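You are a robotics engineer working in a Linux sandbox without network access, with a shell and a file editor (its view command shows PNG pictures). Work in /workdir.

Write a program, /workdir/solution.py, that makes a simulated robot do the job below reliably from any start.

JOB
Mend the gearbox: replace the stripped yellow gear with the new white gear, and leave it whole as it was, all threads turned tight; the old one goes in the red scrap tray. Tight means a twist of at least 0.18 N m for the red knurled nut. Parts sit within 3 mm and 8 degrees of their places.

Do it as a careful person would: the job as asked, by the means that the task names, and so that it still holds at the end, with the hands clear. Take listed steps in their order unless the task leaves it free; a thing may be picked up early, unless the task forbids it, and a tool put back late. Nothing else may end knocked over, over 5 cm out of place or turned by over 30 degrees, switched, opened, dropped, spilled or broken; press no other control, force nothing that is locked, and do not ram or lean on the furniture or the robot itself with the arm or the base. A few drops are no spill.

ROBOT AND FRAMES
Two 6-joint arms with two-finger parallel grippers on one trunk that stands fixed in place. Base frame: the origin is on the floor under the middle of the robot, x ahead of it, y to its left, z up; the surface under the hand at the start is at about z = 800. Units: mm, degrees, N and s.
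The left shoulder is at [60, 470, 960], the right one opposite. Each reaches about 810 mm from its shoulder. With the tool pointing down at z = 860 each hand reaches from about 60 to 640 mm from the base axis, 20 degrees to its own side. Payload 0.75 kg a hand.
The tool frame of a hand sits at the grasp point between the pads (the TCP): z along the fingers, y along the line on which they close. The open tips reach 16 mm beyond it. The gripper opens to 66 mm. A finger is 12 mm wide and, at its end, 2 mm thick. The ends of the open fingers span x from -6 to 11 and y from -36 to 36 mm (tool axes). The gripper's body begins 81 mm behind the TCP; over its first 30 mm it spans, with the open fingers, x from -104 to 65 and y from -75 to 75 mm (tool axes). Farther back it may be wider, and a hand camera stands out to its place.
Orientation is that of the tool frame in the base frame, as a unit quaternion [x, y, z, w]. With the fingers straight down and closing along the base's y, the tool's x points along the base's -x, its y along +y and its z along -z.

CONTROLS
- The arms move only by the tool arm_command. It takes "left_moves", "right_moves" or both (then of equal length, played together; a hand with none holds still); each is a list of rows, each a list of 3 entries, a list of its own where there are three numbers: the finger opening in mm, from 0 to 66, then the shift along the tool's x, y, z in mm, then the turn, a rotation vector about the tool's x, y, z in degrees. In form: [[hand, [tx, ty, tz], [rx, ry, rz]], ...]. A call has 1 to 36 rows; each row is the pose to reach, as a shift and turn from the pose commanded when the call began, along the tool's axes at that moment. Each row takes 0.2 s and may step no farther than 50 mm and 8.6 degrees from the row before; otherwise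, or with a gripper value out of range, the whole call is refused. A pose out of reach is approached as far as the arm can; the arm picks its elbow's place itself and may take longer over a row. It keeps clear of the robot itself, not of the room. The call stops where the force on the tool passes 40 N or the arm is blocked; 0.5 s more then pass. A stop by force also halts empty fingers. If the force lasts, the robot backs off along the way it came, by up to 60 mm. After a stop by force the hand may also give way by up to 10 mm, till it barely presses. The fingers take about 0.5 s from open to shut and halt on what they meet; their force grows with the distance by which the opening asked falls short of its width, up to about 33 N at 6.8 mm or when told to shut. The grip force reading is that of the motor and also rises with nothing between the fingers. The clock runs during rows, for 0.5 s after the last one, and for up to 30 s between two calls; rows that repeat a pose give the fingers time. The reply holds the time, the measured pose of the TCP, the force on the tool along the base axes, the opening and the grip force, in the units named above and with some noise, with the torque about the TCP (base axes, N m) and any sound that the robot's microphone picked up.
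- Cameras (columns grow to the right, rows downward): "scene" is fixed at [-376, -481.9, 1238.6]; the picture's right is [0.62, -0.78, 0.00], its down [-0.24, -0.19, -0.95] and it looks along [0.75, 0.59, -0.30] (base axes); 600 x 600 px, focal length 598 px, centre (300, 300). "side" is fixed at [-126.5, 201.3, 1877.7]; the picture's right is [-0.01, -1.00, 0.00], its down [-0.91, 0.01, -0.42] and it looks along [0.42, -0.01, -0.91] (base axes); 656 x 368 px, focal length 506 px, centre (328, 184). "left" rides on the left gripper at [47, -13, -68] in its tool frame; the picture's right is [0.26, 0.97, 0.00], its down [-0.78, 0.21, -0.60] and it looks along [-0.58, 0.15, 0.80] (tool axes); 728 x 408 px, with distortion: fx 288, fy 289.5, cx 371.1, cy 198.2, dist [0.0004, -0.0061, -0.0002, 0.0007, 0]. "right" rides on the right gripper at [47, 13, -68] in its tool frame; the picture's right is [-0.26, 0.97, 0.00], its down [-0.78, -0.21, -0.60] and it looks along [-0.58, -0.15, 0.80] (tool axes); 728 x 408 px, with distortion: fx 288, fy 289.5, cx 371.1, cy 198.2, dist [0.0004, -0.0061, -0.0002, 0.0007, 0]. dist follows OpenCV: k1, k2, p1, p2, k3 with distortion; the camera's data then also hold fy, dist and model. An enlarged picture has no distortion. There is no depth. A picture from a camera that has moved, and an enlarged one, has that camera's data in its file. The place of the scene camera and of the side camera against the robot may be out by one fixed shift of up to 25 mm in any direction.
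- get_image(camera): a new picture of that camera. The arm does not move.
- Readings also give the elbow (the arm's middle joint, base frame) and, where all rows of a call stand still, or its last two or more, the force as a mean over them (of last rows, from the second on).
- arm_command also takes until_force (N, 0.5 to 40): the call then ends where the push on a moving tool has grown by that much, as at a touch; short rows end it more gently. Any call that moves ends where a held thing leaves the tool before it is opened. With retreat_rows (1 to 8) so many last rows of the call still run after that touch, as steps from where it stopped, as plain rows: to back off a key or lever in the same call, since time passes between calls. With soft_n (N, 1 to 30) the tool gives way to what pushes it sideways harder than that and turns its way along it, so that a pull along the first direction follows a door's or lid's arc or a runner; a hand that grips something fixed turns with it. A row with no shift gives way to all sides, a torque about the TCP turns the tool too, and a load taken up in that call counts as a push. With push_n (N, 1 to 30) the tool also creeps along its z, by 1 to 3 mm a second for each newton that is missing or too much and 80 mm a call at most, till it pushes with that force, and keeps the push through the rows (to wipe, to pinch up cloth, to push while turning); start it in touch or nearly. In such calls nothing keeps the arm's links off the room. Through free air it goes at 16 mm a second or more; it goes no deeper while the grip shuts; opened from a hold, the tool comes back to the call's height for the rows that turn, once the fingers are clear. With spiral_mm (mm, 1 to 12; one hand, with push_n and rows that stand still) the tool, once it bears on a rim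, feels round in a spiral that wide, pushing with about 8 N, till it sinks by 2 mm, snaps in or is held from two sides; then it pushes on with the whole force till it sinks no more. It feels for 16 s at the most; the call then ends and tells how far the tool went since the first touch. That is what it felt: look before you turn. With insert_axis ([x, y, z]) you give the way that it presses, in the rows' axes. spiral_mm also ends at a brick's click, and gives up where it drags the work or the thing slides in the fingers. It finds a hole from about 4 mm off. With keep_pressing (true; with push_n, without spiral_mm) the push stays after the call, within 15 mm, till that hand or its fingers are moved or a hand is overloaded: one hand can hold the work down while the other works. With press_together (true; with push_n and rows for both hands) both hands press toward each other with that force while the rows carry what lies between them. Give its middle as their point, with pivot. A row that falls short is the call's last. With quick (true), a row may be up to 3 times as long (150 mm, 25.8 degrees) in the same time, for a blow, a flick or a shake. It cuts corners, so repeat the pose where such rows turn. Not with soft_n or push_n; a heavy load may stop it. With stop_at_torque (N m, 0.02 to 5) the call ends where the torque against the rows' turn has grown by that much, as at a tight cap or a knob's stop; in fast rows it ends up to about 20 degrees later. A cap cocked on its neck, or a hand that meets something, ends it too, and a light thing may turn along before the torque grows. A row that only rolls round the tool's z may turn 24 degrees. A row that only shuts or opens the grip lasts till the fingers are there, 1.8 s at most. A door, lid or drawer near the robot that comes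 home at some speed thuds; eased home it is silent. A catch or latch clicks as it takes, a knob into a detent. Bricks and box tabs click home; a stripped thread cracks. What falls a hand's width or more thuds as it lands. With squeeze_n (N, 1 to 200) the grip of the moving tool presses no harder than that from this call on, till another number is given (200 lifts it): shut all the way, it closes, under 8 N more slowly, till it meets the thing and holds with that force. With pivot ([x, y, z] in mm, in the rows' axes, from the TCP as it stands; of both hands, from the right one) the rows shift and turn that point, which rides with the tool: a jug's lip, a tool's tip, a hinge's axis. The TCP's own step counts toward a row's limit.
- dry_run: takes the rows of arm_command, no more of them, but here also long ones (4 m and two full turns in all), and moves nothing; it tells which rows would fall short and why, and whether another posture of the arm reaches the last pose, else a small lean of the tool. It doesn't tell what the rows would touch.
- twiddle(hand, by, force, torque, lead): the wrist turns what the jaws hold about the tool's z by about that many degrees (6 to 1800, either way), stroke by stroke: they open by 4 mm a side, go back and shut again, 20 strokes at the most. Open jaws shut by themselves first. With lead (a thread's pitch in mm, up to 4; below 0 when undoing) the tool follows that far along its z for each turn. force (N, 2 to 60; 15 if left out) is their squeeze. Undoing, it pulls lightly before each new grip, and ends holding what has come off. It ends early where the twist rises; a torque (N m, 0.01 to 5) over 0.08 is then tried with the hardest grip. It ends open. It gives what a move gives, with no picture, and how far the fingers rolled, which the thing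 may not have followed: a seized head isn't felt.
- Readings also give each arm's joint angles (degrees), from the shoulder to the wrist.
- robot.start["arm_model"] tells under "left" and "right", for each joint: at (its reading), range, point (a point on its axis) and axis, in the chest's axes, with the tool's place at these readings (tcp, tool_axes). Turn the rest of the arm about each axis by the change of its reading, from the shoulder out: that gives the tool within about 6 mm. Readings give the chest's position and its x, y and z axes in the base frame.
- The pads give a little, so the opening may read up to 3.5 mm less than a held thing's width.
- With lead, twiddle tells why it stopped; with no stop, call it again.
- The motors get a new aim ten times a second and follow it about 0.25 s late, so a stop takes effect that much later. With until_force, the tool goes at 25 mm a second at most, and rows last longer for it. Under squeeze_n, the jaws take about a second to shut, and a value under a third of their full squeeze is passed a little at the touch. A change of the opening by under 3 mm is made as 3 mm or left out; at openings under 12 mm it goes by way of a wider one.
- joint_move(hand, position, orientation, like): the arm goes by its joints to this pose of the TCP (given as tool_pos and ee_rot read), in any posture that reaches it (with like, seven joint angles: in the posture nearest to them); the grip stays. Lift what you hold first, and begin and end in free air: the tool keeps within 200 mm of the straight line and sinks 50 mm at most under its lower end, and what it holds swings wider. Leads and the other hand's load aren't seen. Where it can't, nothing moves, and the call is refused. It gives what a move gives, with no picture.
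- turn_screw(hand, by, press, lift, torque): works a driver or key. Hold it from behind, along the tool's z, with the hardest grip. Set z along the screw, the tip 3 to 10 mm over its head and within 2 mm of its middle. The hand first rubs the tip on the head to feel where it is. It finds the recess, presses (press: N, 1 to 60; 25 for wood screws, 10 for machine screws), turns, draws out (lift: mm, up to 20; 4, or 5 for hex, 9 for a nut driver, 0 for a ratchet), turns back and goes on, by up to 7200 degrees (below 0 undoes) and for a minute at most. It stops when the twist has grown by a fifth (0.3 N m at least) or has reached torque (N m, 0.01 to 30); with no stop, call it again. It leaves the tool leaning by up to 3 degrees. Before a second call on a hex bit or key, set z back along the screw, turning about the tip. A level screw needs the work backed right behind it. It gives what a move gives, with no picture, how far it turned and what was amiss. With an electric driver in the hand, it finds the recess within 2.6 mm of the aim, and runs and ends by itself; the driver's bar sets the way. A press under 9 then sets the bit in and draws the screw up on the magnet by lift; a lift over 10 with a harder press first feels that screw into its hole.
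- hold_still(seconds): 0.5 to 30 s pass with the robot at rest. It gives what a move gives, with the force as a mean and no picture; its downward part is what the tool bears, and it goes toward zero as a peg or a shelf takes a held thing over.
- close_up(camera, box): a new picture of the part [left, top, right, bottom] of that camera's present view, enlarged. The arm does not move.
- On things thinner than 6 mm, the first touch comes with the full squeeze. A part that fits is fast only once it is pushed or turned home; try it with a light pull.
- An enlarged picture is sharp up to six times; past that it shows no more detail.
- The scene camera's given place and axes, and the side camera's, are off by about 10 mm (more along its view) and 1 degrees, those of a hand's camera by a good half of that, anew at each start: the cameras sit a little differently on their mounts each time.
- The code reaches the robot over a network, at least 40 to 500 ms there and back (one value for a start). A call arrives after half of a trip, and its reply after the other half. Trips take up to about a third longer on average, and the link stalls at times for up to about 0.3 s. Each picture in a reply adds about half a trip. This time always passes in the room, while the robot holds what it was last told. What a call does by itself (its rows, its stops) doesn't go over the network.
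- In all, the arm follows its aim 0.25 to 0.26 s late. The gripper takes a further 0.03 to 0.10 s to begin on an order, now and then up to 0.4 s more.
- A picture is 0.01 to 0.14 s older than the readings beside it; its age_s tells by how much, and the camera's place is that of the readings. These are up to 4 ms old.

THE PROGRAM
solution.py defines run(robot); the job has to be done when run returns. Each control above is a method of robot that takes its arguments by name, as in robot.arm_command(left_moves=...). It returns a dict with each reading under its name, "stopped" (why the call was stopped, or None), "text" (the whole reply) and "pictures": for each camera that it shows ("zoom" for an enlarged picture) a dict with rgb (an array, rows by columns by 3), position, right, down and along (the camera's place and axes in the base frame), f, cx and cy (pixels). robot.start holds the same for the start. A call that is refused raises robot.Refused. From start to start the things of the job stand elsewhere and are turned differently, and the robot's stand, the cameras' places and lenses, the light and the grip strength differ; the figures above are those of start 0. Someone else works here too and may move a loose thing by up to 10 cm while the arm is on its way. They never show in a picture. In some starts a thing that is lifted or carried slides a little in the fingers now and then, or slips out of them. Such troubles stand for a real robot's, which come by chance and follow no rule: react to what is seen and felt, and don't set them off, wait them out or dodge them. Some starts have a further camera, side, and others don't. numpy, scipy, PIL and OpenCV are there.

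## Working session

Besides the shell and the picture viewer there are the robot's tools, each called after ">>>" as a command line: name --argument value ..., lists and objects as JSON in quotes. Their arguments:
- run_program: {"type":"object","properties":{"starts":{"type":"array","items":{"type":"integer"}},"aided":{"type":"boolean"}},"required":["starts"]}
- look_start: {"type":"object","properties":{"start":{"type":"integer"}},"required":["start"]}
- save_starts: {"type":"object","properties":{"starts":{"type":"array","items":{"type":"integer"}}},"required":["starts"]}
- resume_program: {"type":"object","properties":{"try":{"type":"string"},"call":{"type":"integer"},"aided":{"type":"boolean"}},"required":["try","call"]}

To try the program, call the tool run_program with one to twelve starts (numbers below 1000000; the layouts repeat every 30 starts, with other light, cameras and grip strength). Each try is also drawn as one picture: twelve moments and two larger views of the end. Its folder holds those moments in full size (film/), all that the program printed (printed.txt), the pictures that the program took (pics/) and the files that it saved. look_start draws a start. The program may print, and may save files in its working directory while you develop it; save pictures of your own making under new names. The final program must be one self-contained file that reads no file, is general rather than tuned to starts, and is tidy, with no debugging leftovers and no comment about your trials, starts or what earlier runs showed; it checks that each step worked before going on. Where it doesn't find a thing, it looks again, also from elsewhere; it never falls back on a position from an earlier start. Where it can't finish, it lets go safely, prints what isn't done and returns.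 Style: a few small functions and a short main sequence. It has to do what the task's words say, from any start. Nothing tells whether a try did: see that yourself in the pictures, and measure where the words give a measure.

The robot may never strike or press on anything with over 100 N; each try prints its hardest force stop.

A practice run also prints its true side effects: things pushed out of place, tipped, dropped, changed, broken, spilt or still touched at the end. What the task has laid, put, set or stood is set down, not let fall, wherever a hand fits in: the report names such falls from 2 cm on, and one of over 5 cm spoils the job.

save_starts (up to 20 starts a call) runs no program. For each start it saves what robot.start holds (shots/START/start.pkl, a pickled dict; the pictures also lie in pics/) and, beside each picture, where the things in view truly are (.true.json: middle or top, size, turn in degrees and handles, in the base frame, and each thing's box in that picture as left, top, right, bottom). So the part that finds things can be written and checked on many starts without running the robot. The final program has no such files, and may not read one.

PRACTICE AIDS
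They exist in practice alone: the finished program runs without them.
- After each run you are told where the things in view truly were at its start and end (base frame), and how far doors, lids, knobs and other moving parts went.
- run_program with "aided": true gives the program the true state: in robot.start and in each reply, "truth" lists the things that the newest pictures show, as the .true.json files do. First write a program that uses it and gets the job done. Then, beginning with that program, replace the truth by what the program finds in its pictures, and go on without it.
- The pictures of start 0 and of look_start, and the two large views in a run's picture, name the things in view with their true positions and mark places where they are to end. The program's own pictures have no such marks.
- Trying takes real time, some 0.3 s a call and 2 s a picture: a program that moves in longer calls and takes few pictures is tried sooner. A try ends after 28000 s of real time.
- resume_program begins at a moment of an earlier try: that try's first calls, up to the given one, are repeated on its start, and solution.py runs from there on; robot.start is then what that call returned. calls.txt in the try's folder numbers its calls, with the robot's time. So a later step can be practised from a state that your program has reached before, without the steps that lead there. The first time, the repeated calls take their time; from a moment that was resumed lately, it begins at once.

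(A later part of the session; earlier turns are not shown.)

```bash
cd /workdir && cat src/c_see.py src/d_arm.py
```

```text
# ---------------------------------------------------------------- pictures

WOOD = np.array([0.13, -0.32])      # log(red / green) and log(blue / green); the other tints are relative to it
TINTS = {'wood': (0, 0), 'mat': (-1.0, 0.05), 'grey': (-0.135, 0.25), 'slate': (-0.41, 0.36), 'blue': (-0.56, 0.74),
         'yellow': (0.03, -0.36), 'red': (0.6, 0.08)}
CELL = 2.0
CELLS = np.stack(np.meshgrid(np.arange(130, 670, CELL), np.arange(-700, 700, CELL), indexing='ij'), -1)


class View:
    """One picture with its lens and the camera's pose."""

    def __init__(self, picture, at, wood=WOOD):
        self.at, self.back, self.wood = at, inv(at), wood
        self.focal = np.array([picture['f'], picture.get('fy', picture['f'])])
        self.centre = np.array([picture['cx'], picture['cy']]) - 0.5
        self.dist = np.array(picture.get('dist', np.zeros(5)), float)
        self.rgb = cv2.GaussianBlur(picture['rgb'].astype(np.float32), (0, 0), 0.8)
        self.smooth = np.sqrt(self.rgb + 8)
        self.tint = np.log((self.rgb[..., ::2] + 6) / (self.rgb[..., 1:2] + 6))
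        self.size = np.array(self.rgb.shape[1::-1])
        self.clear = np.pad(np.ones(self.size[::-1] - 6, np.uint8), 3)

    def project(self, points):
        points = apply(self.back, points)
        xy = points[..., :2] / np.maximum(points[..., 2:], 1)
        x, y = np.moveaxis(xy.clip(-2, 2), -1, 0)
        k1, k2, p1, p2, k3 = self.dist
        r = x * x + y * y
        gain = r * (k1 + r * (k2 + r * k3))
        bend = np.stack([x * gain + 2 * p1 * x * y + p2 * (r + 2 * x * x),
                         y * gain + 2 * p2 * x * y + p1 * (r + 2 * y * y)], -1)
        return (xy + bend) * self.focal + self.centre

    def index(self, pixels):
        u, v = np.moveaxis((pixels + 0.5).clip(0, self.size - 1).astype(int), -1, 0)
        return v, u

    def block(self, place, solids):
        """Leave out the part of the picture that some solids cover."""
        for points in solids:
            hull = cv2.convexHull(self.project(apply(place, points)).astype(np.int32))
            cv2.fillConvexPoly(self.clear, hull, 0)
            cv2.polylines(self.clear, [hull], True, 0, 9)
        return self

    def balance(self):
        """The tint of the plywood in this picture."""
        tints, wood = self.tint[self.rgb.max(2) > 90], WOOD
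        for width in (0.1, 0.07, 0.05, 0.05, 0.05, 0.05):
            wood = np.average(tints, 0, np.exp(-0.5 * (norm(tints - wood, axis=1) / width) ** 2) + 1e-12)
        return wood

    def colours(self, points):
        """For each colour, which of the points show it."""
        at = self.index(self.project(points))
        nearest = np.argmin([norm(self.tint[at] - self.wood - tint, axis=-1) for tint in TINTS.values()], 0)
        seen = (self.clear[at] > 0) & (self.rgb[at].max(-1) > 40)
        return {name: seen & (nearest == k) for k, name in enumerate(TINTS)}

    def edges(self, shape, place):
        """The edge points of a shape that show here, their pixels, and the directions across the edge."""
        points, tangents = shape.outline((inv(place) @ self.at)[:3, 3])
        pixels = self.project(apply(place, points))
        along = unit(self.project(apply(place, points + 0.2 * tangents)) - pixels)
        shows = self.clear[self.index(pixels)] > 0
        return points[shows], pixels[shows], along[shows, ::-1] * [1, -1]

    def match(self, pixels, normals, reach):
        """For each sample, the offset along its normal to the likeliest edge, and that edge's strength."""
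        steps = span(np.ceil(reach) + 2, 0.5)
        spots = pixels[:, None] + steps[:, None] * normals[:, None]
        along = normals[:, None, ::-1] * [1, -1]
        before, on, after = (cv2.remap(self.smooth, (spots + k * along).astype(np.float32), None, cv2.INTER_LINEAR,
                                       borderMode=cv2.BORDER_REPLICATE) for k in (-1, 0, 1))
        profile = (before + on + after) / 3
        across = norm(profile[:, 2:] - profile[:, :-2], axis=2)
        aslant = norm(after - before, axis=2)[:, 1:-1] / 2
        peak = (across[:, 1:-1] >= across[:, 2:]) & (across[:, 1:-1] > across[:, :-2])
        strength = (across - aslant).clip(0)[:, 1:-1] * peak * self.clear[self.index(spots[:, 2:-2])]
        best = np.argmax(np.sqrt(strength) * np.exp(-1.5 * (steps[2:-2] / reach) ** 2), 1)
        rows = np.arange(len(best))
        a, b, c = (across[rows, best + k] for k in range(3))
        return steps[best + 2] + 0.25 * (c - a) / np.maximum(2 * b - a - c, 1e-6) * peak[rows, best], strength[rows, best]

    def edge_maps(self, slack):
        """For eight directions: whether an edge across that direction lies within `slack` pixels."""
        blur = cv2.GaussianBlur(self.smooth, (0, 0), 0.8)
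        gx, gy = (cv2.Sobel(blur, cv2.CV_32F, *d) / 8 for d in ((1, 0), (0, 1)))
        xx, yy, xy = ((a * b).sum(2) for a, b in ((gx, gx), (gy, gy), (gx, gy)))
        size, angle = (xx + yy) / (xx + yy + 0.25 ** 2), np.arctan2(2 * xy, xx - yy)
        disc = cv2.getStructuringElement(cv2.MORPH_ELLIPSE, (2 * slack + 1,) * 2)
        maps = [cv2.dilate(size * np.cos(angle - np.float32(k * np.pi / 4)).clip(0) ** 4, disc) for k in range(8)]
        return np.where(self.clear, [cv2.blur(m, (slack + 1, slack + 1)) for m in maps], 0.3)


def search(view, shape, places, shifts, slack=2, keep=6):
    """The few best of all `places` moved by all `shifts`, by the edges under their outline."""
    maps, found = view.edge_maps(slack), []
    for place in places:
        points, _, normals = view.edges(shape, place)
        if len(points) < 20:
            continue
        some = np.linspace(0, len(points) - 1, min(len(points), 200)).astype(int)
        way = np.round(np.arctan2(normals[some, 1], normals[some, 0]) * 8 / np.pi).astype(int) % 8
        pixels = view.project(apply(place, points[some]) + shifts[:, None])
        weight = 1 / np.sqrt(np.bincount(way)[way] + 5)
        score = maps[(way, *view.index(pixels))] @ weight / weight.sum()
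        for _ in range(3):
            best = np.argmax(score)
            found.append((score[best], pose(shifts[best]) @ place))
            score[norm(pixels - pixels[best], axis=2).mean(1) < 2 * slack] = -1
    return [place for _, place in sorted(found, key=lambda f: -f[0])[:keep]]


def fit(views, shape, place, spread):
    """Move a shape till its edges lie on the pictures' edges; `spread` tells how far it may shift, tilt and turn.

    Returns the share of its edges that were found, and its place.
    """
    start, prior = place, np.diag(1 / np.repeat(spread, (3, 2, 1)).astype(float) ** 2)
    for reach in (6, 4, 3, 2, 1.5):
        rows = []
        for view in views:
            points, pixels, normals = view.edges(shape, place)
            if len(points) < 20:
                return 0.0, place
            gap, strength = view.match(pixels, normals, reach)
            moved = [view.project(apply(place @ pose(d[:3], d[3:]), points)) for d in np.eye(6) * 0.01]
            rows.append(np.c_[np.sum((moved - pixels) * normals, 2).T / 0.01, gap, strength / (strength + 0.15)])
        rows = np.concatenate(rows)
        slopes, gaps, weights = rows[:, :6], rows[:, 6], rows[:, 7]
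        pull, step = prior @ gap_between(np.eye(4), inv(place) @ start), np.zeros(6)
        for scale in np.geomspace(reach, reach / 3, 6):
            w = weights / (1 + ((gaps - slopes @ step) / scale) ** 2) ** 2 * min(1, 150 / len(rows)) / (2 * scale) ** 2
            step = np.linalg.solve(slopes.T * w @ slopes + prior, slopes.T * w @ gaps + pull)
        place = place @ pose(step[:3], step[3:])
    return np.mean((np.abs(gaps - slopes @ step) < 1.0) & (weights > 0.3)), place


def find(views, shape, places, shifts, spread, slack=2):
    """The share of edges found and the place of the best fit near any of `places` moved by any of `shifts`."""
    fits = [fit(views, shape, place, spread) for place in search(views[0], shape, places, shifts, slack)]
    return max(fits, key=lambda f: f[0], default=(0.0, places[0]))


def ground_plan(views, z):
    """For each colour, the cells at height z that show it in any view."""
    seen = [view.colours(np.dstack([CELLS, np.full(CELLS.shape[:2], z)])) for view in views]
    return {name: np.any([s[name] for s in seen], 0) for name in TINTS}


def beyond(kind, points):
    """How far points (in a thing's frame) lie outside its footprint."""
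    x, y, _ = kind.size
    return norm(points[..., :2], axis=-1) - x if kind.pitch else (np.abs(points[..., :2]) - [x, y]).max(-1)


def colour_spots(views, kind, z, near=None, radius=0.0):
    """Places at height z where a thing's colour fills its footprint and ends there, best first."""
    plan = ground_plan(views, z + kind.size[2])
    own = plan[kind.colour].astype(np.float32)
    ground = (plan['wood'] | plan['mat']) * (1 - own)
    steps = span(np.hypot(*kind.size[:2]) + 16, CELL)
    yaws = [0] if kind.pitch else np.arange(0, 180, 200 / max(kind.size[0], 40))
    best, turn = np.zeros(own.shape), np.zeros(own.shape)
    for yaw in yaws:
        out = beyond(kind, apply(spin(-yaw), lattice(steps, steps, 0))).reshape(len(steps), -1)
        inner, ring = out < 0, (out > 4) & (out < 14)
        score = (cv2.filter2D(own - 0.5 * ground, -1, inner / inner.sum())
                 + cv2.filter2D(0.3 * ground - own, -1, ring / ring.sum()))
        best, turn = np.maximum(best, score), np.where(score > best, yaw, turn)
    if near is not None:
        best[norm(CELLS - near[:2, 3], axis=2) > radius] = 0
    spots = []
    while best.max() > 0.3 and len(spots) < 3:
        at = np.unravel_index(np.argmax(best), best.shape)
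        spots.append((best[at], flat(*CELLS[at], z, turn[at])))
        best[norm(CELLS - CELLS[at], axis=2) < 1.5 * kind.size[0]] = 0
    return spots


# ---------------------------------------------------------------- arms

JOINTS = [0, 1, 3, 4, 5, 6]
PLAY = np.array([0.27, 0.72, 0.5, 0.15, 0.24, 0.22])      # how far a joint's aim must lead it before it moves
WRIST, STRETCH = 200.0, 602.0       # from the tool back to the wrist; the most from shoulder to wrist
TRAVEL_Z = 938.0
PITCHES = (10, 28, -6)
Shot = namedtuple('Shot', 'picture read width')


class Chain:
    """An arm's kinematics."""

    def __init__(self, model, chest):
        self.home = np.array(model['at'])[JOINTS]
        self.axes = unit(np.array(model['axis'])[JOINTS])
        self.points = np.array(model['point'])[JOINTS] + chest
        self.tool = from_axes(model['tool_axes'], np.add(model['tcp'], chest))
        self.signs = np.r_[np.ones(5), np.sign(self.axes[5] @ self.tool[:3, 2])]     # the roll counts about the tool's z
        self.home, self.axes = self.home * self.signs, self.axes * self.signs[:, None]

    def forward(self, q):
        """The tool's pose and how it changes with each joint."""
        m, axes, points = np.eye(4), [], []
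        for axis, point, angle in zip(self.axes, self.points, q - self.home):
            axes.append(m[:3, :3] @ axis)
            points.append(apply(m, point))
            m = m @ pose(point, axis * angle) @ pose(-point)
        m = m @ self.tool
        return m, np.c_[np.radians(np.cross(axes, m[:3, 3] - np.array(points))), axes].T

    def inverse(self, goal, q):
        q = np.array(q, float)
        for _ in range(40):
            m, slope = self.forward(q)
            step = np.linalg.solve(slope.T @ slope + 1e-3 * np.eye(6), slope.T @ gap_between(m, goal))
            q += step / max(1, np.abs(step).max() / 15)
            q[2] = max(q[2], 12)
            if np.abs(step).max() < 1e-3:
                break
        return q


class Arm:
    """One arm. Its joints have play and droop, and its hand leans and lies off from what the motors read."""

    def __init__(self, robot, side):
        self.robot, self.side, self.sign, self.opening = robot, side, 1 if side == 'left' else -1, 66.0
        self.chain = Chain(robot.start['arm_model'][side], robot.start['chest position'])
        self.shoulder = self.chain.points[1]
        self.lean, self.rise, self.droop, self.trust = np.zeros(3), 0.0, np.zeros(6), 0.0
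        self.eye, self.wood, self.levelled = None, WOOD, False
        self.load, self.held = None, None       # the part in the fingers and its pose in the tool's frame
        self.note(robot.start)
        self.aim = self.q.copy()

    def note(self, reply):
        self.width, self.twist = reply[self.side + '_grip_width'], -reply[self.side + '_moment'][2]
        turn = Rotation.from_quat(reply[self.side + '_ee_rot']).as_rotvec(degrees=True)
        self.read = pose(reply[self.side + '_tool_pos'], turn)
        q = np.array(reply[self.side + '_joint angles'])[JOINTS] * self.chain.signs
        m, slope = self.chain.forward(q)
        w = 1 / np.repeat([0.1, 0.05], 3) ** 2
        self.q = q + np.linalg.solve(slope.T * w @ slope + np.eye(6) / 0.04 ** 2, slope.T * w @ gap_between(m, self.read))

    def heading(self, m):
        """The direction from the shoulder to the wrist when the tool is at m."""
        x, y, _ = apply(m, (0, 0, -WRIST)) - self.shoulder
        return np.degrees(np.arctan2(y, x))

    def corrected(self, m, sign=1):
        lean = apply(spin(self.heading(m)), sign * self.lean)
        return pose(m[:3, 3] + (0, 0, sign * self.rise), lean) @ pose(turn=turn_of(m))

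    @property
    def tool(self):
        return self.corrected(self.read)

    def level(self, housing):
        """Correct the hand's lean and height by a sight of the housing, which stands level on the board."""
        seen = inv(self.tool) @ housing
        self.lean += apply(spin(-self.heading(self.read)), np.degrees(np.cross(housing[:3, 2], (0, 0, 1))))
        self.rise += BOARD_Z - (self.tool @ seen)[2, 3]
        self.levelled = True
        return self.tool @ seen

    def slack(self, m):
        """How much reach is left with the tool at m."""
        return STRETCH - norm(apply(self.corrected(m, -1), (0, 0, -WRIST)) - self.shoulder)

    def within_reach(self, m):
        while self.slack(m) < 2:
            m = pose(apply(spin(self.heading(m)), (-3, 0, 0))) @ m
        return m

    def command(self, rows, aim, **options):
        """Play rows that leave the joints aiming at `aim`; tells whether they ran to their end."""
        reply = self.robot.arm_command(**{self.side + '_moves': rows}, **options)
        self.note(reply)
        self.aim = aim
        if reply['stopped'] or np.abs(aim - self.q).max() > 6:
            self.aim, self.trust = self.q.copy(), 0.0
        if self.load and self.width < KINDS[self.load].width - 6:
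            lost, self.load = self.load, None
            raise Missing(lost, self.tool @ self.held)
        return not reply['stopped']

    def send(self, aims):
        for k in range(0, len(aims), 36):
            start = inv(self.chain.forward(self.aim)[0])
            rows = [start @ self.chain.forward(q)[0] for q in aims[k:k + 36]]
            if not self.command([[self.opening, m[:3, 3].tolist(), turn_of(m).tolist()] for m in rows], aims[k:k + 36][-1]):
                return False
        return True

    def path_to(self, goal, step):
        """Joint angles along the straight way to a pose; the roll goes round the side that its joint allows."""
        goal, start = self.corrected(goal, -1), self.chain.forward(self.q)[0]
        roll = np.clip(wrap(self.chain.inverse(goal, self.q)[5]), -172, 172) - self.q[5]
        way = gap_between(start, goal @ spin(-roll))
        n = int(max(1, norm(way[:3]) / step, (norm(way[3:]) + abs(roll)) / 6) + 1)
        path = [self.q]
        for k in np.arange(1, n + 1) / n:
            m = pose(start[:3, 3] + k * way[:3], k * way[3:]) @ pose(turn=turn_of(start)) @ spin(k * roll)
            path.append(self.chain.inverse(m, path[-1]))

    def move(self, goal, step=25.0, free=True):
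        """Go straight to a pose, each joint's aim leading it by its play. Moves in free air measure the droop."""
        path = self.path_to(goal, step)
        way = np.diff(path, axis=0)
        lead = PLAY * np.clip(way * len(way) / 0.06, -1, 1)
        aims = [path[0] + lead[0], *(path[1:] + lead), *[path[-1] + lead[-1]] * 2, path[-1]]
        done = self.send([q + self.droop for q in aims])
        if done and free:
            self.trust = min(self.trust * np.exp(-np.abs(path[-1] - path[0])[:3].max() / 15) + 1, 3)
            self.droop += (np.abs(self.q - path[0]) > 0.05) * (path[-1] - self.q).clip(-2, 2) / (self.trust + 0.25)
        return done

    def settle(self, goal, within, tries=4):
        for _ in range(tries):
            self.move(goal, 8)
            if norm(gap_between(self.tool, goal)[:3] * [1, 1, 0.7]) < within:
                break

    def travel(self, goal):
        """Up over the things on the bench, across, and down."""
        z = max(TRAVEL_Z, self.tool[2, 3], goal[2, 3])
        ways = [self.tool, goal] if norm(gap_between(self.tool, goal) * [1, 1, 0, 1, 1, 1]) > 15 else []
        for m in [up(z - m[2, 3]) @ m for m in ways] + [goal]:
            m = self.within_reach(m)
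            if norm(gap_between(self.tool, m)) > 8 and not any(self.move(m) for _ in range(3)):
                raise Stuck(f'the {self.side} arm is blocked')

    def overview(self, pitch, y=170):
        """A high pose on the arm's own side whose picture's rows run along the bench."""
        return pose((250, self.sign * y, 1070), (0, -pitch, 0)) @ spin(-self.sign * 15) @ DOWN

    def facing(self, place, distance, yaw=0):
        """A pose from which the camera sees a place past the fingers, from as nearly overhead as the arm reaches."""
        outward = spin(self.heading(place @ DOWN))
        for swing in range(0, 60, 5):
            m = (pose(place[:3, 3]) @ outward @ pose(turn=(0, -swing, 0)) @ inv(outward) @ spin(yaw - self.sign * 15)
                 @ DOWN @ pose((0.22 * distance, 0, -distance)) @ pose(-self.eye[:3, 3]))
            if self.slack(m) > 15:
                break
        return m

    def rest(self):
        self.travel(flat(220, self.sign * 380, 1110) @ DOWN)

    def grip(self, opening):
        self.opening = opening
        self.command([[opening, [0, 0, 0], [0, 0, 0]]] * 2, self.aim)

    def release(self):
        name, self.load = self.load, None
        self.grip(KINDS[name].width + 19)
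        return self.tool @ self.held

    def roll(self, angle, step=23.0, **options):
        n = int(abs(angle) / step) + 1
        rows = [[self.opening, [0, 0, 0], [0, 0, angle * k / n]] for k in range(1, n + 1)]
        return self.command(rows, self.aim + [0, 0, 0, 0, 0, angle], **options)

    def shot(self, viewpoint=None):
        if viewpoint is not None:
            self.travel(viewpoint)
        return Shot(self.robot.get_image(camera=self.side)['pictures'][self.side], self.read, self.width)

    def calibrate(self, shots):
        """Find where the camera truly sits, from the fingers in its pictures, and how it shows the plywood."""
        for picture, read, width in shots:
            view = View(picture, from_axes([picture[k] for k in ('right', 'down', 'along')], picture['position']))
            shifts = lattice(span(16, 1.4), span(12, 1.4), span(18, 2)) @ view.at[:3, :3].T
            share, tool = find([view], finger_edges(width), [read], shifts, (8, 0.3, 0.3), 3)
            if share > 0.85:
                self.eye, self.wood = inv(tool) @ view.at, view.balance()
                return
        raise Stuck(f'the {self.side} camera does not show its fingers')

    def view(self, shot):
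        tool = self.corrected(shot.read)
        view = View(shot.picture, tool @ self.eye, self.wood).block(tool, finger_solids(shot.width))
        view.shot = shot
        return view

    def close_up(self, view, shape, place):
        pixels = view.project(apply(place, shape.edges[:, :3]))
        box = np.r_[(pixels.min(0) - 22).clip(0, view.size - 40), (pixels.max(0) + 22).clip(40, view.size)]
        picture = self.robot.close_up(camera=self.side, box=box.astype(int).tolist())['pictures']['zoom']
        return self.view(view.shot._replace(picture=picture))

    def look(self, viewpoint=None):
        """A picture, with the fingers and what they hold left out; it also shows how that lies in them now."""
        view = self.view(self.shot(viewpoint))
        if self.load:
            kind, guess = KINDS[self.load], self.tool @ self.held
            share, place = measure(self, view, kind, guess, lattice(span(4, 1), span(4, 1), span(4, 1)), 4)
            self.held = inv(self.tool) @ place
            view.block(place, kind.shape.solids)
        return view


def measure(arm, view, kind, guess, shifts, tilt):
    """Fit a part near a guess, with an enlarged picture too if it is round; a round part keeps the guess's yaw."""
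    views = [view, arm.close_up(view, kind.shape, guess)] if kind.pitch else [view]
    yaws = np.arange(0, kind.pitch, 2.5) if kind.pitch else span(4, 2)
    share, place = find(views, kind.shape, [guess @ spin(yaw) for yaw in yaws], shifts, (6, tilt, 5))
    return share, place @ spin(-yaw_of(inv(guess) @ place) if kind.pitch else 0)
```

```bash
cd /workdir && cat src/e_job.py
```

```text
# ---------------------------------------------------------------- the bench and finding things on it

class Bench:
    """Where the things were last seen."""

    def __init__(self, robot):
        self.arms = [Arm(robot, 'left'), Arm(robot, 'right')]
        self.loose = {}
        self.mounted = {name: KINDS[name].seat for name in ('black', 'yellow', 'blue', 'bar', 'nut')}
        self.board, self.ends = None, []      # ends: how far the free mat goes on beyond the board, either way
        self.blocked = np.zeros((0, 3))       # spots that turned out not to be free

    def place(self, name):
        return self.loose['housing'] @ self.mounted[name] if name in self.mounted else self.loose[name]

    def holder(self):
        return next((arm for arm in self.arms if arm.load), None)

    def call(self, arm):
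        """Make room for an arm."""
        for other in self.arms:
            if other is not arm:
                other.rest()
        return arm

    def gearbox(self):
        shape = Shape().add(KINDS['housing'].shape, np.eye(4))
        for name, place in self.mounted.items():
            part = KINDS[name].shape
            shape.add(part if name == 'bar' else Shape(*part.solids), place)
        return shape

    def obstacles(self, but):
        """Points on all that a hand or a part must keep clear of."""
        points = [apply(self.place(name), KINDS[name].shape.edges[::3, :3])
                  for name in [*self.loose, *self.mounted] if name != but]
        wall = lattice(self.ends, span(120, 15), np.arange(0, 280, 15))
        return np.concatenate(points + [apply(self.board, wall), self.blocked])

    def within(self, place):
        """Whether a place lies in the stretch of the bench where the job is done."""
        x, y, _ = apply(inv(self.board), place[:3, 3])
        return self.ends[0] + 25 < x < self.ends[1] - 25 and abs(y) < 190

    def ground(self, place):
        """The height of the board or the mat under a place."""
        return BOARD_Z - BOARD_THICKNESS * (beyond(KINDS['board'], apply(inv(self.board), place[:3, 3])) > 0)


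def nearest_yaw(spot, kind, last):
    """A colour spot turned, as far as the thing's symmetry allows, like the thing's last place."""
    return spot @ spin(180 * round(wrap(yaw_of(last) - yaw_of(spot)) / 180) if not kind.pitch else yaw_of(last))


def sight_housing(bench, arm, view, guess, half):
    """Fit the gearbox near a guess and level the arm by it."""
    shifts = lattice(span(half, max(1, half / 8)), span(half, max(1, half / 8)), span(0.7 * half, 3))
    spread = (10, 1 if arm.levelled else 4, 4)
    share, place = find([view], bench.gearbox(), [guess @ spin(y) for y in span(half / 2, 2)], shifts, spread)
    if share < 0.5:
        return False
    place = arm.level(place)
    bench.loose['housing'] = flat(*apply(place, (0, 0, 70))[:2], BOARD_Z, yaw_of(place))
    return True


def sight(bench, arm, view, name, near, radius):
    """Find a thing that stands within a radius of a place, by its colour and then by its edges."""
    kind = KINDS[name]
    for score, spot in colour_spots([view], kind, near[2, 3], near, radius):
        spot = nearest_yaw(spot, kind, near)
        if name == 'housing':
            if sight_housing(bench, arm, view, facing_blue(view, spot) if 'blue' in bench.mounted else spot, 16):
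                return True
        elif name == 'tray':
            if score > 0.95:
                bench.loose[name] = spot
                return True
        else:
            share, place = measure(arm, view, kind, spot, lattice(span(6, 1), span(6, 1), span(9, 3)), 2)
            if share > 0.5:
                bench.loose[name] = flat(*place[:3, 3], yaw_of(place))
                return True
    return False


def facing_blue(view, spot):
    """A colour spot of the housing, turned so that its x axis points to the blue gear."""
    blue = [view.colours(apply(spot, lattice(x + span(25, 2), span(30, 2), 58)))['blue'].sum() for x in (35, -35)]
    return spot @ spin(180 * (blue[1] > blue[0]))


def candidates(bench, name, views):
    """The places on the bench that look most like a thing in any of some views."""
    spots = [spot for view in views for spot in colour_spots([view], KINDS[name], BOARD_Z, bench.board, 600)]
    return sorted((spot for spot in spots if bench.within(spot[1])), key=lambda spot: -spot[0])


def make_sure(bench, arm, name, views):
    """Go and have a closer look at what looks like a thing in some views."""
    for _, spot in candidates(bench, name, views)[:2]:
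        spot = nearest_yaw(spot, KINDS[name], bench.loose.get(name, spot))
        if sight(bench, arm, arm.look(arm.facing(up(20) @ spot, 260 if name in ('housing', 'tray') else 200)), name, spot, 50):
            return True
    return False


def hunt(bench, name, arms=None):
    """Look for a thing from more and more viewpoints."""
    last = bench.loose.get(name, bench.board)
    for arm in arms or [bench.holder()] * bool(bench.holder()) or sorted(bench.arms, key=lambda a: -a.slack(last @ DOWN)):
        viewpoints = [arm.facing(last, 300, yaw) for yaw in (0, -50 * arm.sign)]
        for viewpoint in viewpoints + [arm.overview(pitch, y) for y in (170, 20) for pitch in PITCHES]:
            if make_sure(bench, arm, name, [bench.call(arm).look(viewpoint)]):
                return
    raise Stuck(f'the {name} cannot be found')


def map_board(bench, views):
    """Find the board, and how far the mat is clear across its whole width beyond each end."""
    boards = colour_spots(views, KINDS['board'], BOARD_Z, flat(350, 0, 0), 300)
    if not boards:
        raise Stuck('the board cannot be found')
    bench.board, bench.ends = boards[0][1], []
    for way in (-1, 1):
        for reach in range(320, 700, 10):
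            line = apply(bench.board, lattice(way * reach, span(85, 5), -BOARD_THICKNESS))
            if np.any([view.colours(line)['mat'] for view in views], 0).mean() < 0.85:
                break
        bench.ends.append(way * (reach - 5))


def survey(bench):
    """Calibrate both arms and map the board with what stands on it."""
    views = []
    for arm in bench.arms:
        shots = [bench.call(arm).shot(arm.overview(pitch)) for pitch in PITCHES]
        arm.calibrate(shots)
        rough = views + [arm.view(shot) for shot in shots]
        map_board(bench, rough)
        if not make_sure(bench, arm, 'housing', rough):
            hunt(bench, 'housing', [arm])
        views += [arm.view(shot) for shot in shots]
    map_board(bench, views)
    for name in ('tray', 'white'):
        score, bench.loose[name] = (candidates(bench, name, views) or [(0, bench.board)])[0]
        if score < 1:
            hunt(bench, name)
    return True


# ---------------------------------------------------------------- choosing hands, grips and spots

Goal = namedtuple('Goal', 'what place')       # what: 'seat', 'tray' or 'ground'


def headroom(bench, name, place):
    """How far the hand must be able to lift a part from a place."""
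    above = (inv(bench.place('housing')) @ place)[:3, 3]
    return max(96 - above[2], 15) if norm(above[:2]) < 40 else 30


def best_turn(bench, arm, name, place, grip, obstacles):
    """The cost and the tool pose of the best way to hold a part at a place; a round part may be turned at will."""
    kind, best = KINDS[name], (np.inf, None)
    hand, lift = hand_shape(kind.width + 19), up(headroom(bench, name, place))
    for yaw in range(0, 360, 15) if kind.pitch else (0,):
        tool = place @ spin(yaw) @ grip
        slack, roll = arm.slack(lift @ tool), abs(wrap(yaw_of(tool @ DOWN) - arm.heading(tool)))
        if slack > 1 and roll < 165 and slack < 350:
            room = hand.clearance(apply(inv(tool), obstacles))
            cost = 100 / (room - 3) + 40 / min(slack, 40) + tilt_of(tool @ DOWN) / 4 + (roll / 100) ** 2
            best = min(best, (cost, tool), key=lambda b: b[0]) if room > 5 else best
    return best


def ways_to_hold(bench, name, place, obstacles):
    """Cost, arm, grip and tool pose for each arm and grip that can have a part at a place."""
    ways = [(*best_turn(bench, arm, name, place, grip, obstacles), arm, grip)
            for arm in bench.arms for grip in KINDS[name].grips]
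    return [way for way in ways if way[0] < np.inf]


def ways_to_start(bench, name, obstacles):
    arm = bench.holder()
    return [(0, arm.tool, arm, inv(arm.held))] if arm else ways_to_hold(bench, name, bench.place(name), obstacles)


def route(bench, name, ways, place, obstacles):
    """The cheapest of some ways to hold a part that also serves at another place: cost, tool pose and arm."""
    routes = [(cost + best_turn(bench, arm, name, place, grip, obstacles)[0], tool, arm) for cost, tool, arm, grip in ways]
    return min(routes, key=lambda r: r[0], default=(np.inf, None, None))


def free_spots(bench, name, obstacles):
    """Places where a part would lie flat and apart from the other things, nearest to the housing first."""
    kind, spots = KINDS[name], []
    length, width, _ = kind.size
    yaw = 180 * round(wrap(yaw_of(bench.place('housing')) - yaw_of(bench.board)) / 180)
    for x, y, _ in lattice(np.arange(*bench.ends, 15), span(100 - width - 16, 15), 0):
        spot = bench.board @ flat(x, y, 0, yaw)
        spot[2, 3] = bench.ground(spot)
        if abs(abs(x) - 300) > length + 14 and beyond(kind, apply(inv(spot), obstacles)).min() > 24:
            spots.append(spot)
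    return sorted(spots, key=lambda spot: norm(spot[:2, 3] - bench.place('housing')[:2, 3]))


def ground_goal(bench, name, onward=None):
    """A good spot to put a part on; with `onward`, one from which a hand can take it on to there."""
    obstacles = bench.obstacles(name)
    starts = ways_to_start(bench, name, obstacles)
    ends = ways_to_hold(bench, name, onward, obstacles) if onward is not None else []
    best, tried = (np.inf, None), 0
    for spot in free_spots(bench, name, obstacles):
        cost = route(bench, name, starts, spot, obstacles)[0] + norm(spot[:2, 3] - bench.place('housing')[:2, 3]) / 60
        if onward is not None and cost < np.inf:
            cost += route(bench, name, ends, spot, obstacles)[0]
        best, tried = min(best, (cost, spot), key=lambda b: b[0]), tried + (cost < np.inf)
        if tried > 60:
            break
    if best[1] is None:
        raise Stuck(f'no hand can bring the {name} to a free spot')
    return Goal('ground', best[1])


# ---------------------------------------------------------------- handling parts

def lookout(arm, tool, z):
    """A pose over a tool pose from which the camera sees what lies under it, past a held bar too."""
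    m = tool @ pose((10, 22 * arm.sign * (arm.load == 'bar'), 0))
    return up(z - m[2, 3]) @ m


def check_housing(bench, arm, tool):
    """Look down on the gearbox from over a tool pose and measure it anew."""
    view = arm.look(lookout(arm, tool, TRAVEL_Z))
    last = bench.place('housing')
    if not (sight_housing(bench, arm, view, last, 5) or sight(bench, arm, view, 'housing', last, 130)):
        raise Missing('housing')
    if norm(gap_between(last, bench.place('housing'))) > 25:
        raise Missing()
    return arm.view(view.shot)


def check_mounted(bench, arm, name, tool):
    """Measure how high a part sits on its shaft."""
    kind = KINDS[name]
    view = check_housing(bench, arm, tool)
    guess = bench.place('housing') @ kind.seat
    shifts = lattice(span(2, 1), span(2, 1), np.arange(-2, kind.tips[0] - kind.seat[2, 3] + 3, 1.5))
    share, place = measure(arm, view, kind, guess, shifts, 2)
    if share < 0.4:
        raise Missing(name, guess)
    bench.mounted[name] = up(place[2, 3] - guess[2, 3]) @ kind.seat
    return gap_between(guess, place)


def reach_round(bench, arm, name, tool):
    """Bring the open fingers round a part, looking on the way; `tool` is the grip on it where it was last seen."""
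    grip = inv(bench.place(name)) @ tool
    arm.opening = KINDS[name].width + 19
    if name in bench.mounted:
        check_housing(bench, arm, tool)
    else:
        for z in (TRAVEL_Z, tool[2, 3] + 35):
            last = bench.place(name)
            if not sight(bench, arm, arm.look(up(z - (last @ grip)[2, 3]) @ last @ grip), name, last, 130):
                raise Missing(name)
            if norm(gap_between(last, bench.place(name))) > 25:
                raise Missing()
    tool = bench.place(name) @ grip
    arm.settle(arm.within_reach(up(min(20, headroom(bench, name, bench.place(name)))) @ tool), 2.5, 2)
    arm.settle(tool, 1.3)


def take(bench, arm, name, tool):
    """Grip a part and lift it clear."""
    reach_round(bench, bench.call(arm), name, tool)
    place = bench.place(name)
    arm.grip(0)
    if abs(arm.width - KINDS[name].width) > 4:
        arm.grip(KINDS[name].width + 19)
        raise Missing()
    arm.load, arm.held = name, inv(arm.tool) @ place
    bench.mounted.pop(name, None)
    bench.loose[name] = place
    arm.move(up(headroom(bench, name, place)) @ arm.tool, 5, free=False)


def holding_pose(bench, arm, place):
    tool = best_turn(bench, arm, arm.load, place, inv(arm.held), bench.obstacles(arm.load))[1]
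    if tool is None:
        raise Missing()
    return tool


def set_down(bench, arm, goal):
    """Put the held part on the board, the mat or the tray's floor, and see that it lies there."""
    name, kind = arm.load, KINDS[arm.load]
    tool = holding_pose(bench, arm, goal.place)
    place = tool @ arm.held
    view = arm.look(lookout(arm, tool, TRAVEL_Z))
    under = lattice(span(100, 3), span(100, 3), 0)
    seen = {k: v.sum() for k, v in view.colours(apply(place, under[beyond(kind, under) < 8])).items()}
    if (seen['red'] if goal.what == 'tray' else max(seen['wood'], seen['mat'])) < 0.9 * sum(seen.values()):
        if goal.what == 'tray':
            raise Missing('tray')
        bench.blocked = np.r_[bench.blocked, [place[:3, 3]]]
        raise Missing()
    tool = place @ inv(arm.held)
    arm.travel(up(28) @ tool)
    arm.move(up(-4) @ tool, 4, free=False)
    bench.loose[name] = place = up(goal.place[2, 3] - (arm.tool @ arm.held)[2, 3]) @ arm.release()
    arm.move(up(35) @ arm.tool, 8)
    if not sight(bench, arm, arm.look(), name, place, 40):
        raise Missing(name)


def feel_onto(arm, seat, tip):
    """Touch down on a shaft's tip till the held part's bore slips over it; `seat` is the part's pose at that height."""
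    bias = np.zeros(2)
    for k in range(10):
        probe = bias + (k > 3) * 1.2 * np.array([np.cos(2.4 * k), np.sin(2.4 * k)])
        arm.move(pose((*probe, -tip - 2)) @ seat @ inv(arm.held), 1.5, free=False)
        off = gap_between(seat, arm.tool @ arm.held)
        if off[2] < -tip:
            return True
        bias = (bias - 0.5 * (off[:2] - probe + bias)).clip(-4, 4)
    return False


def slip_on(bench, arm, goal):
    """Put the held part over its shaft, down to its seat or its thread."""
    name, kind = arm.load, KINDS[arm.load]
    tool = holding_pose(bench, arm, goal.place)
    turn = inv(goal.place) @ tool @ arm.held
    check_housing(bench, arm, tool)
    seat = bench.place('housing') @ kind.seat @ turn
    tips = [up(tip - kind.seat[2, 3]) @ seat for tip in kind.tips]
    arm.move(up(9) @ tips[0] @ inv(arm.held), 10)
    arm.settle(up(4) @ tips[0] @ inv(arm.held), 1.2, 3)
    if not all(feel_onto(arm, tip, 1 if name == 'nut' else 2) for tip in tips):
        arm.move(up(10) @ tips[0] @ inv(arm.held), 4, free=False)
        raise Missing()
    off = gap_between(seat, arm.tool @ arm.held)
    lowest = NUT_FREE - kind.seat[2, 3] if name == 'nut' else 0
    arm.move(pose((*off[:2] / 2, lowest - 3)) @ seat @ inv(arm.held), 4, free=False)
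    arm.release()
    arm.move(up(headroom(bench, name, seat)) @ tool, 8)
    del bench.loose[name]
    bench.mounted[name] = kind.seat
    off = check_mounted(bench, arm, name, tool)
    if norm(off[:2]) > 1.5 or off[2] > lowest + 1.5:
        raise Missing()


def goal_of(bench, name, what):
    if what == 'seat':
        return Goal(what, bench.place('housing') @ KINDS[name].seat)
    return Goal(what, up(TRAY_FLOOR) @ bench.place('tray')) if what == 'tray' else ground_goal(bench, name)


def carry(bench, name, what):
    """Carry a part to its goal, or else to a spot from which the other hand can; tells whether it is there."""
    goal, obstacles = goal_of(bench, name, what), bench.obstacles(name)
    starts = ways_to_start(bench, name, obstacles)
    if route(bench, name, starts, goal.place, obstacles)[0] == np.inf:
        goal = ground_goal(bench, name, goal.place)
    _, tool, arm = route(bench, name, starts, goal.place, obstacles)
    if not arm.load:
        take(bench, arm, name, tool)
    if goal.what == 'seat':
        slip_on(bench, arm, goal_of(bench, name, 'seat'))
    else:
        set_down(bench, arm, goal)
    return goal.what == what


def persist(bench, attempt, *args):
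    """Repeat an attempt till it works, looking for whatever goes missing."""
    for _ in range(12):
        try:
            if attempt(bench, *args):
                return
        except Missing as missing:
            if missing.place is not None:
                bench.mounted.pop(missing.name, None)
                bench.loose[missing.name] = flat(*missing.place[:2, 3], BOARD_Z, yaw_of(missing.place))
            if missing.name:
                hunt(bench, missing.name)
    raise Stuck('it does not work, try after try')


# ---------------------------------------------------------------- the nut

STROKE = 280.0


def hand_on_nut(bench):
    """Measure how far the nut stands over its seat, and bring the open fingers round it."""
    seat = bench.place('housing') @ KINDS['nut'].seat
    ways = ways_to_hold(bench, 'nut', seat, bench.obstacles('nut'))
    if not ways:
        raise Stuck('no hand reaches the nut')
    _, tool, arm, _ = min(ways, key=lambda way: way[0])
    grip, arm.opening = inv(seat) @ tool, 38
    height = check_mounted(bench, bench.call(arm), 'nut', tool)[2]
    return arm, height, bench.place('housing') @ KINDS['nut'].seat @ grip


def stroke(arm, angle, step=23.0, **options):
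    """Go back with open fingers, grip the nut and turn it; tells whether it turned all the way."""
    arm.grip(38)
    arm.roll(-np.sign(angle) * STROKE / 2 - arm.q[5])
    arm.grip(0)
    if abs(arm.width - KINDS['nut'].width) > 4:
        arm.grip(45)
        raise Missing()
    return arm.roll(angle, step, **options)


def unscrew(bench):
    arm, height, tool = hand_on_nut(bench)
    thread = NUT_FREE - KINDS['nut'].seat[2, 3] - height
    if thread < 1 and bench.undone:
        return True
    arm.move(up(12) @ tool, 10)
    arm.settle(tool, 1.0, 6)
    for _ in range(int(thread / NUT_LEAD * 360 / STROKE + 2)):
        stroke(arm, -STROKE)
    arm.grip(45)
    bench.undone = True
    return False


def tighten(bench):
    """Run the nut down till it bears, then turn on in small steps till the twist has grown enough."""
    arm, height, tool = hand_on_nut(bench)
    if height < 1 and bench.tight:
        return True
    arm.move(up(12) @ tool, 10)
    arm.settle(tool, 1.0, 6)
    loose = []
    for _ in range(int(height / NUT_LEAD * 360 / STROKE + 4)):
        if stroke(arm, STROKE, 8, stop_at_torque=0.12):
            loose.append(arm.twist)
            continue
        for _ in range(8):
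            arm.roll(3)
            bench.tight = arm.twist - min(loose, default=0.1) > 0.3
            if bench.tight:
                break
        if bench.tight:
            break
    arm.grip(45)
    return False


# ---------------------------------------------------------------- the job

def let_go(bench):
    """Set down what is still held and take the hands away."""
    for action in (lambda: bench.holder() and persist(bench, carry, bench.holder().load, 'ground'),
                   *[arm.rest for arm in bench.arms]):
        try:
            action()
        except (Stuck, Missing, bench.arms[0].robot.Refused) as error:
            print('could not clear away:', error)


def run(robot):
    bench = Bench(robot)
    bench.undone = bench.tight = False
    steps = [('find the parts', survey), ('undo the nut', unscrew),
             ('put the nut aside', carry, 'nut', 'ground'), ('put the bar aside', carry, 'bar', 'ground'),
             ('put the blue gear aside', carry, 'blue', 'ground'), ('scrap the yellow gear', carry, 'yellow', 'tray'),
             ('fit the white gear', carry, 'white', 'seat'), ('refit the blue gear', carry, 'blue', 'seat'),
             ('refit the bar', carry, 'bar', 'seat'), ('put the nut on', carry, 'nut', 'seat'), ('tighten the nut', tighten)]
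    for k, (text, *step) in enumerate(steps):
        try:
            persist(bench, *step)
            print('done:', text)
        except (Stuck, robot.Refused) as error:
            print(f'stopped: {error}. Not done:', '; '.join(text for text, *_ in steps[k:]))
            break
    let_go(bench)
```

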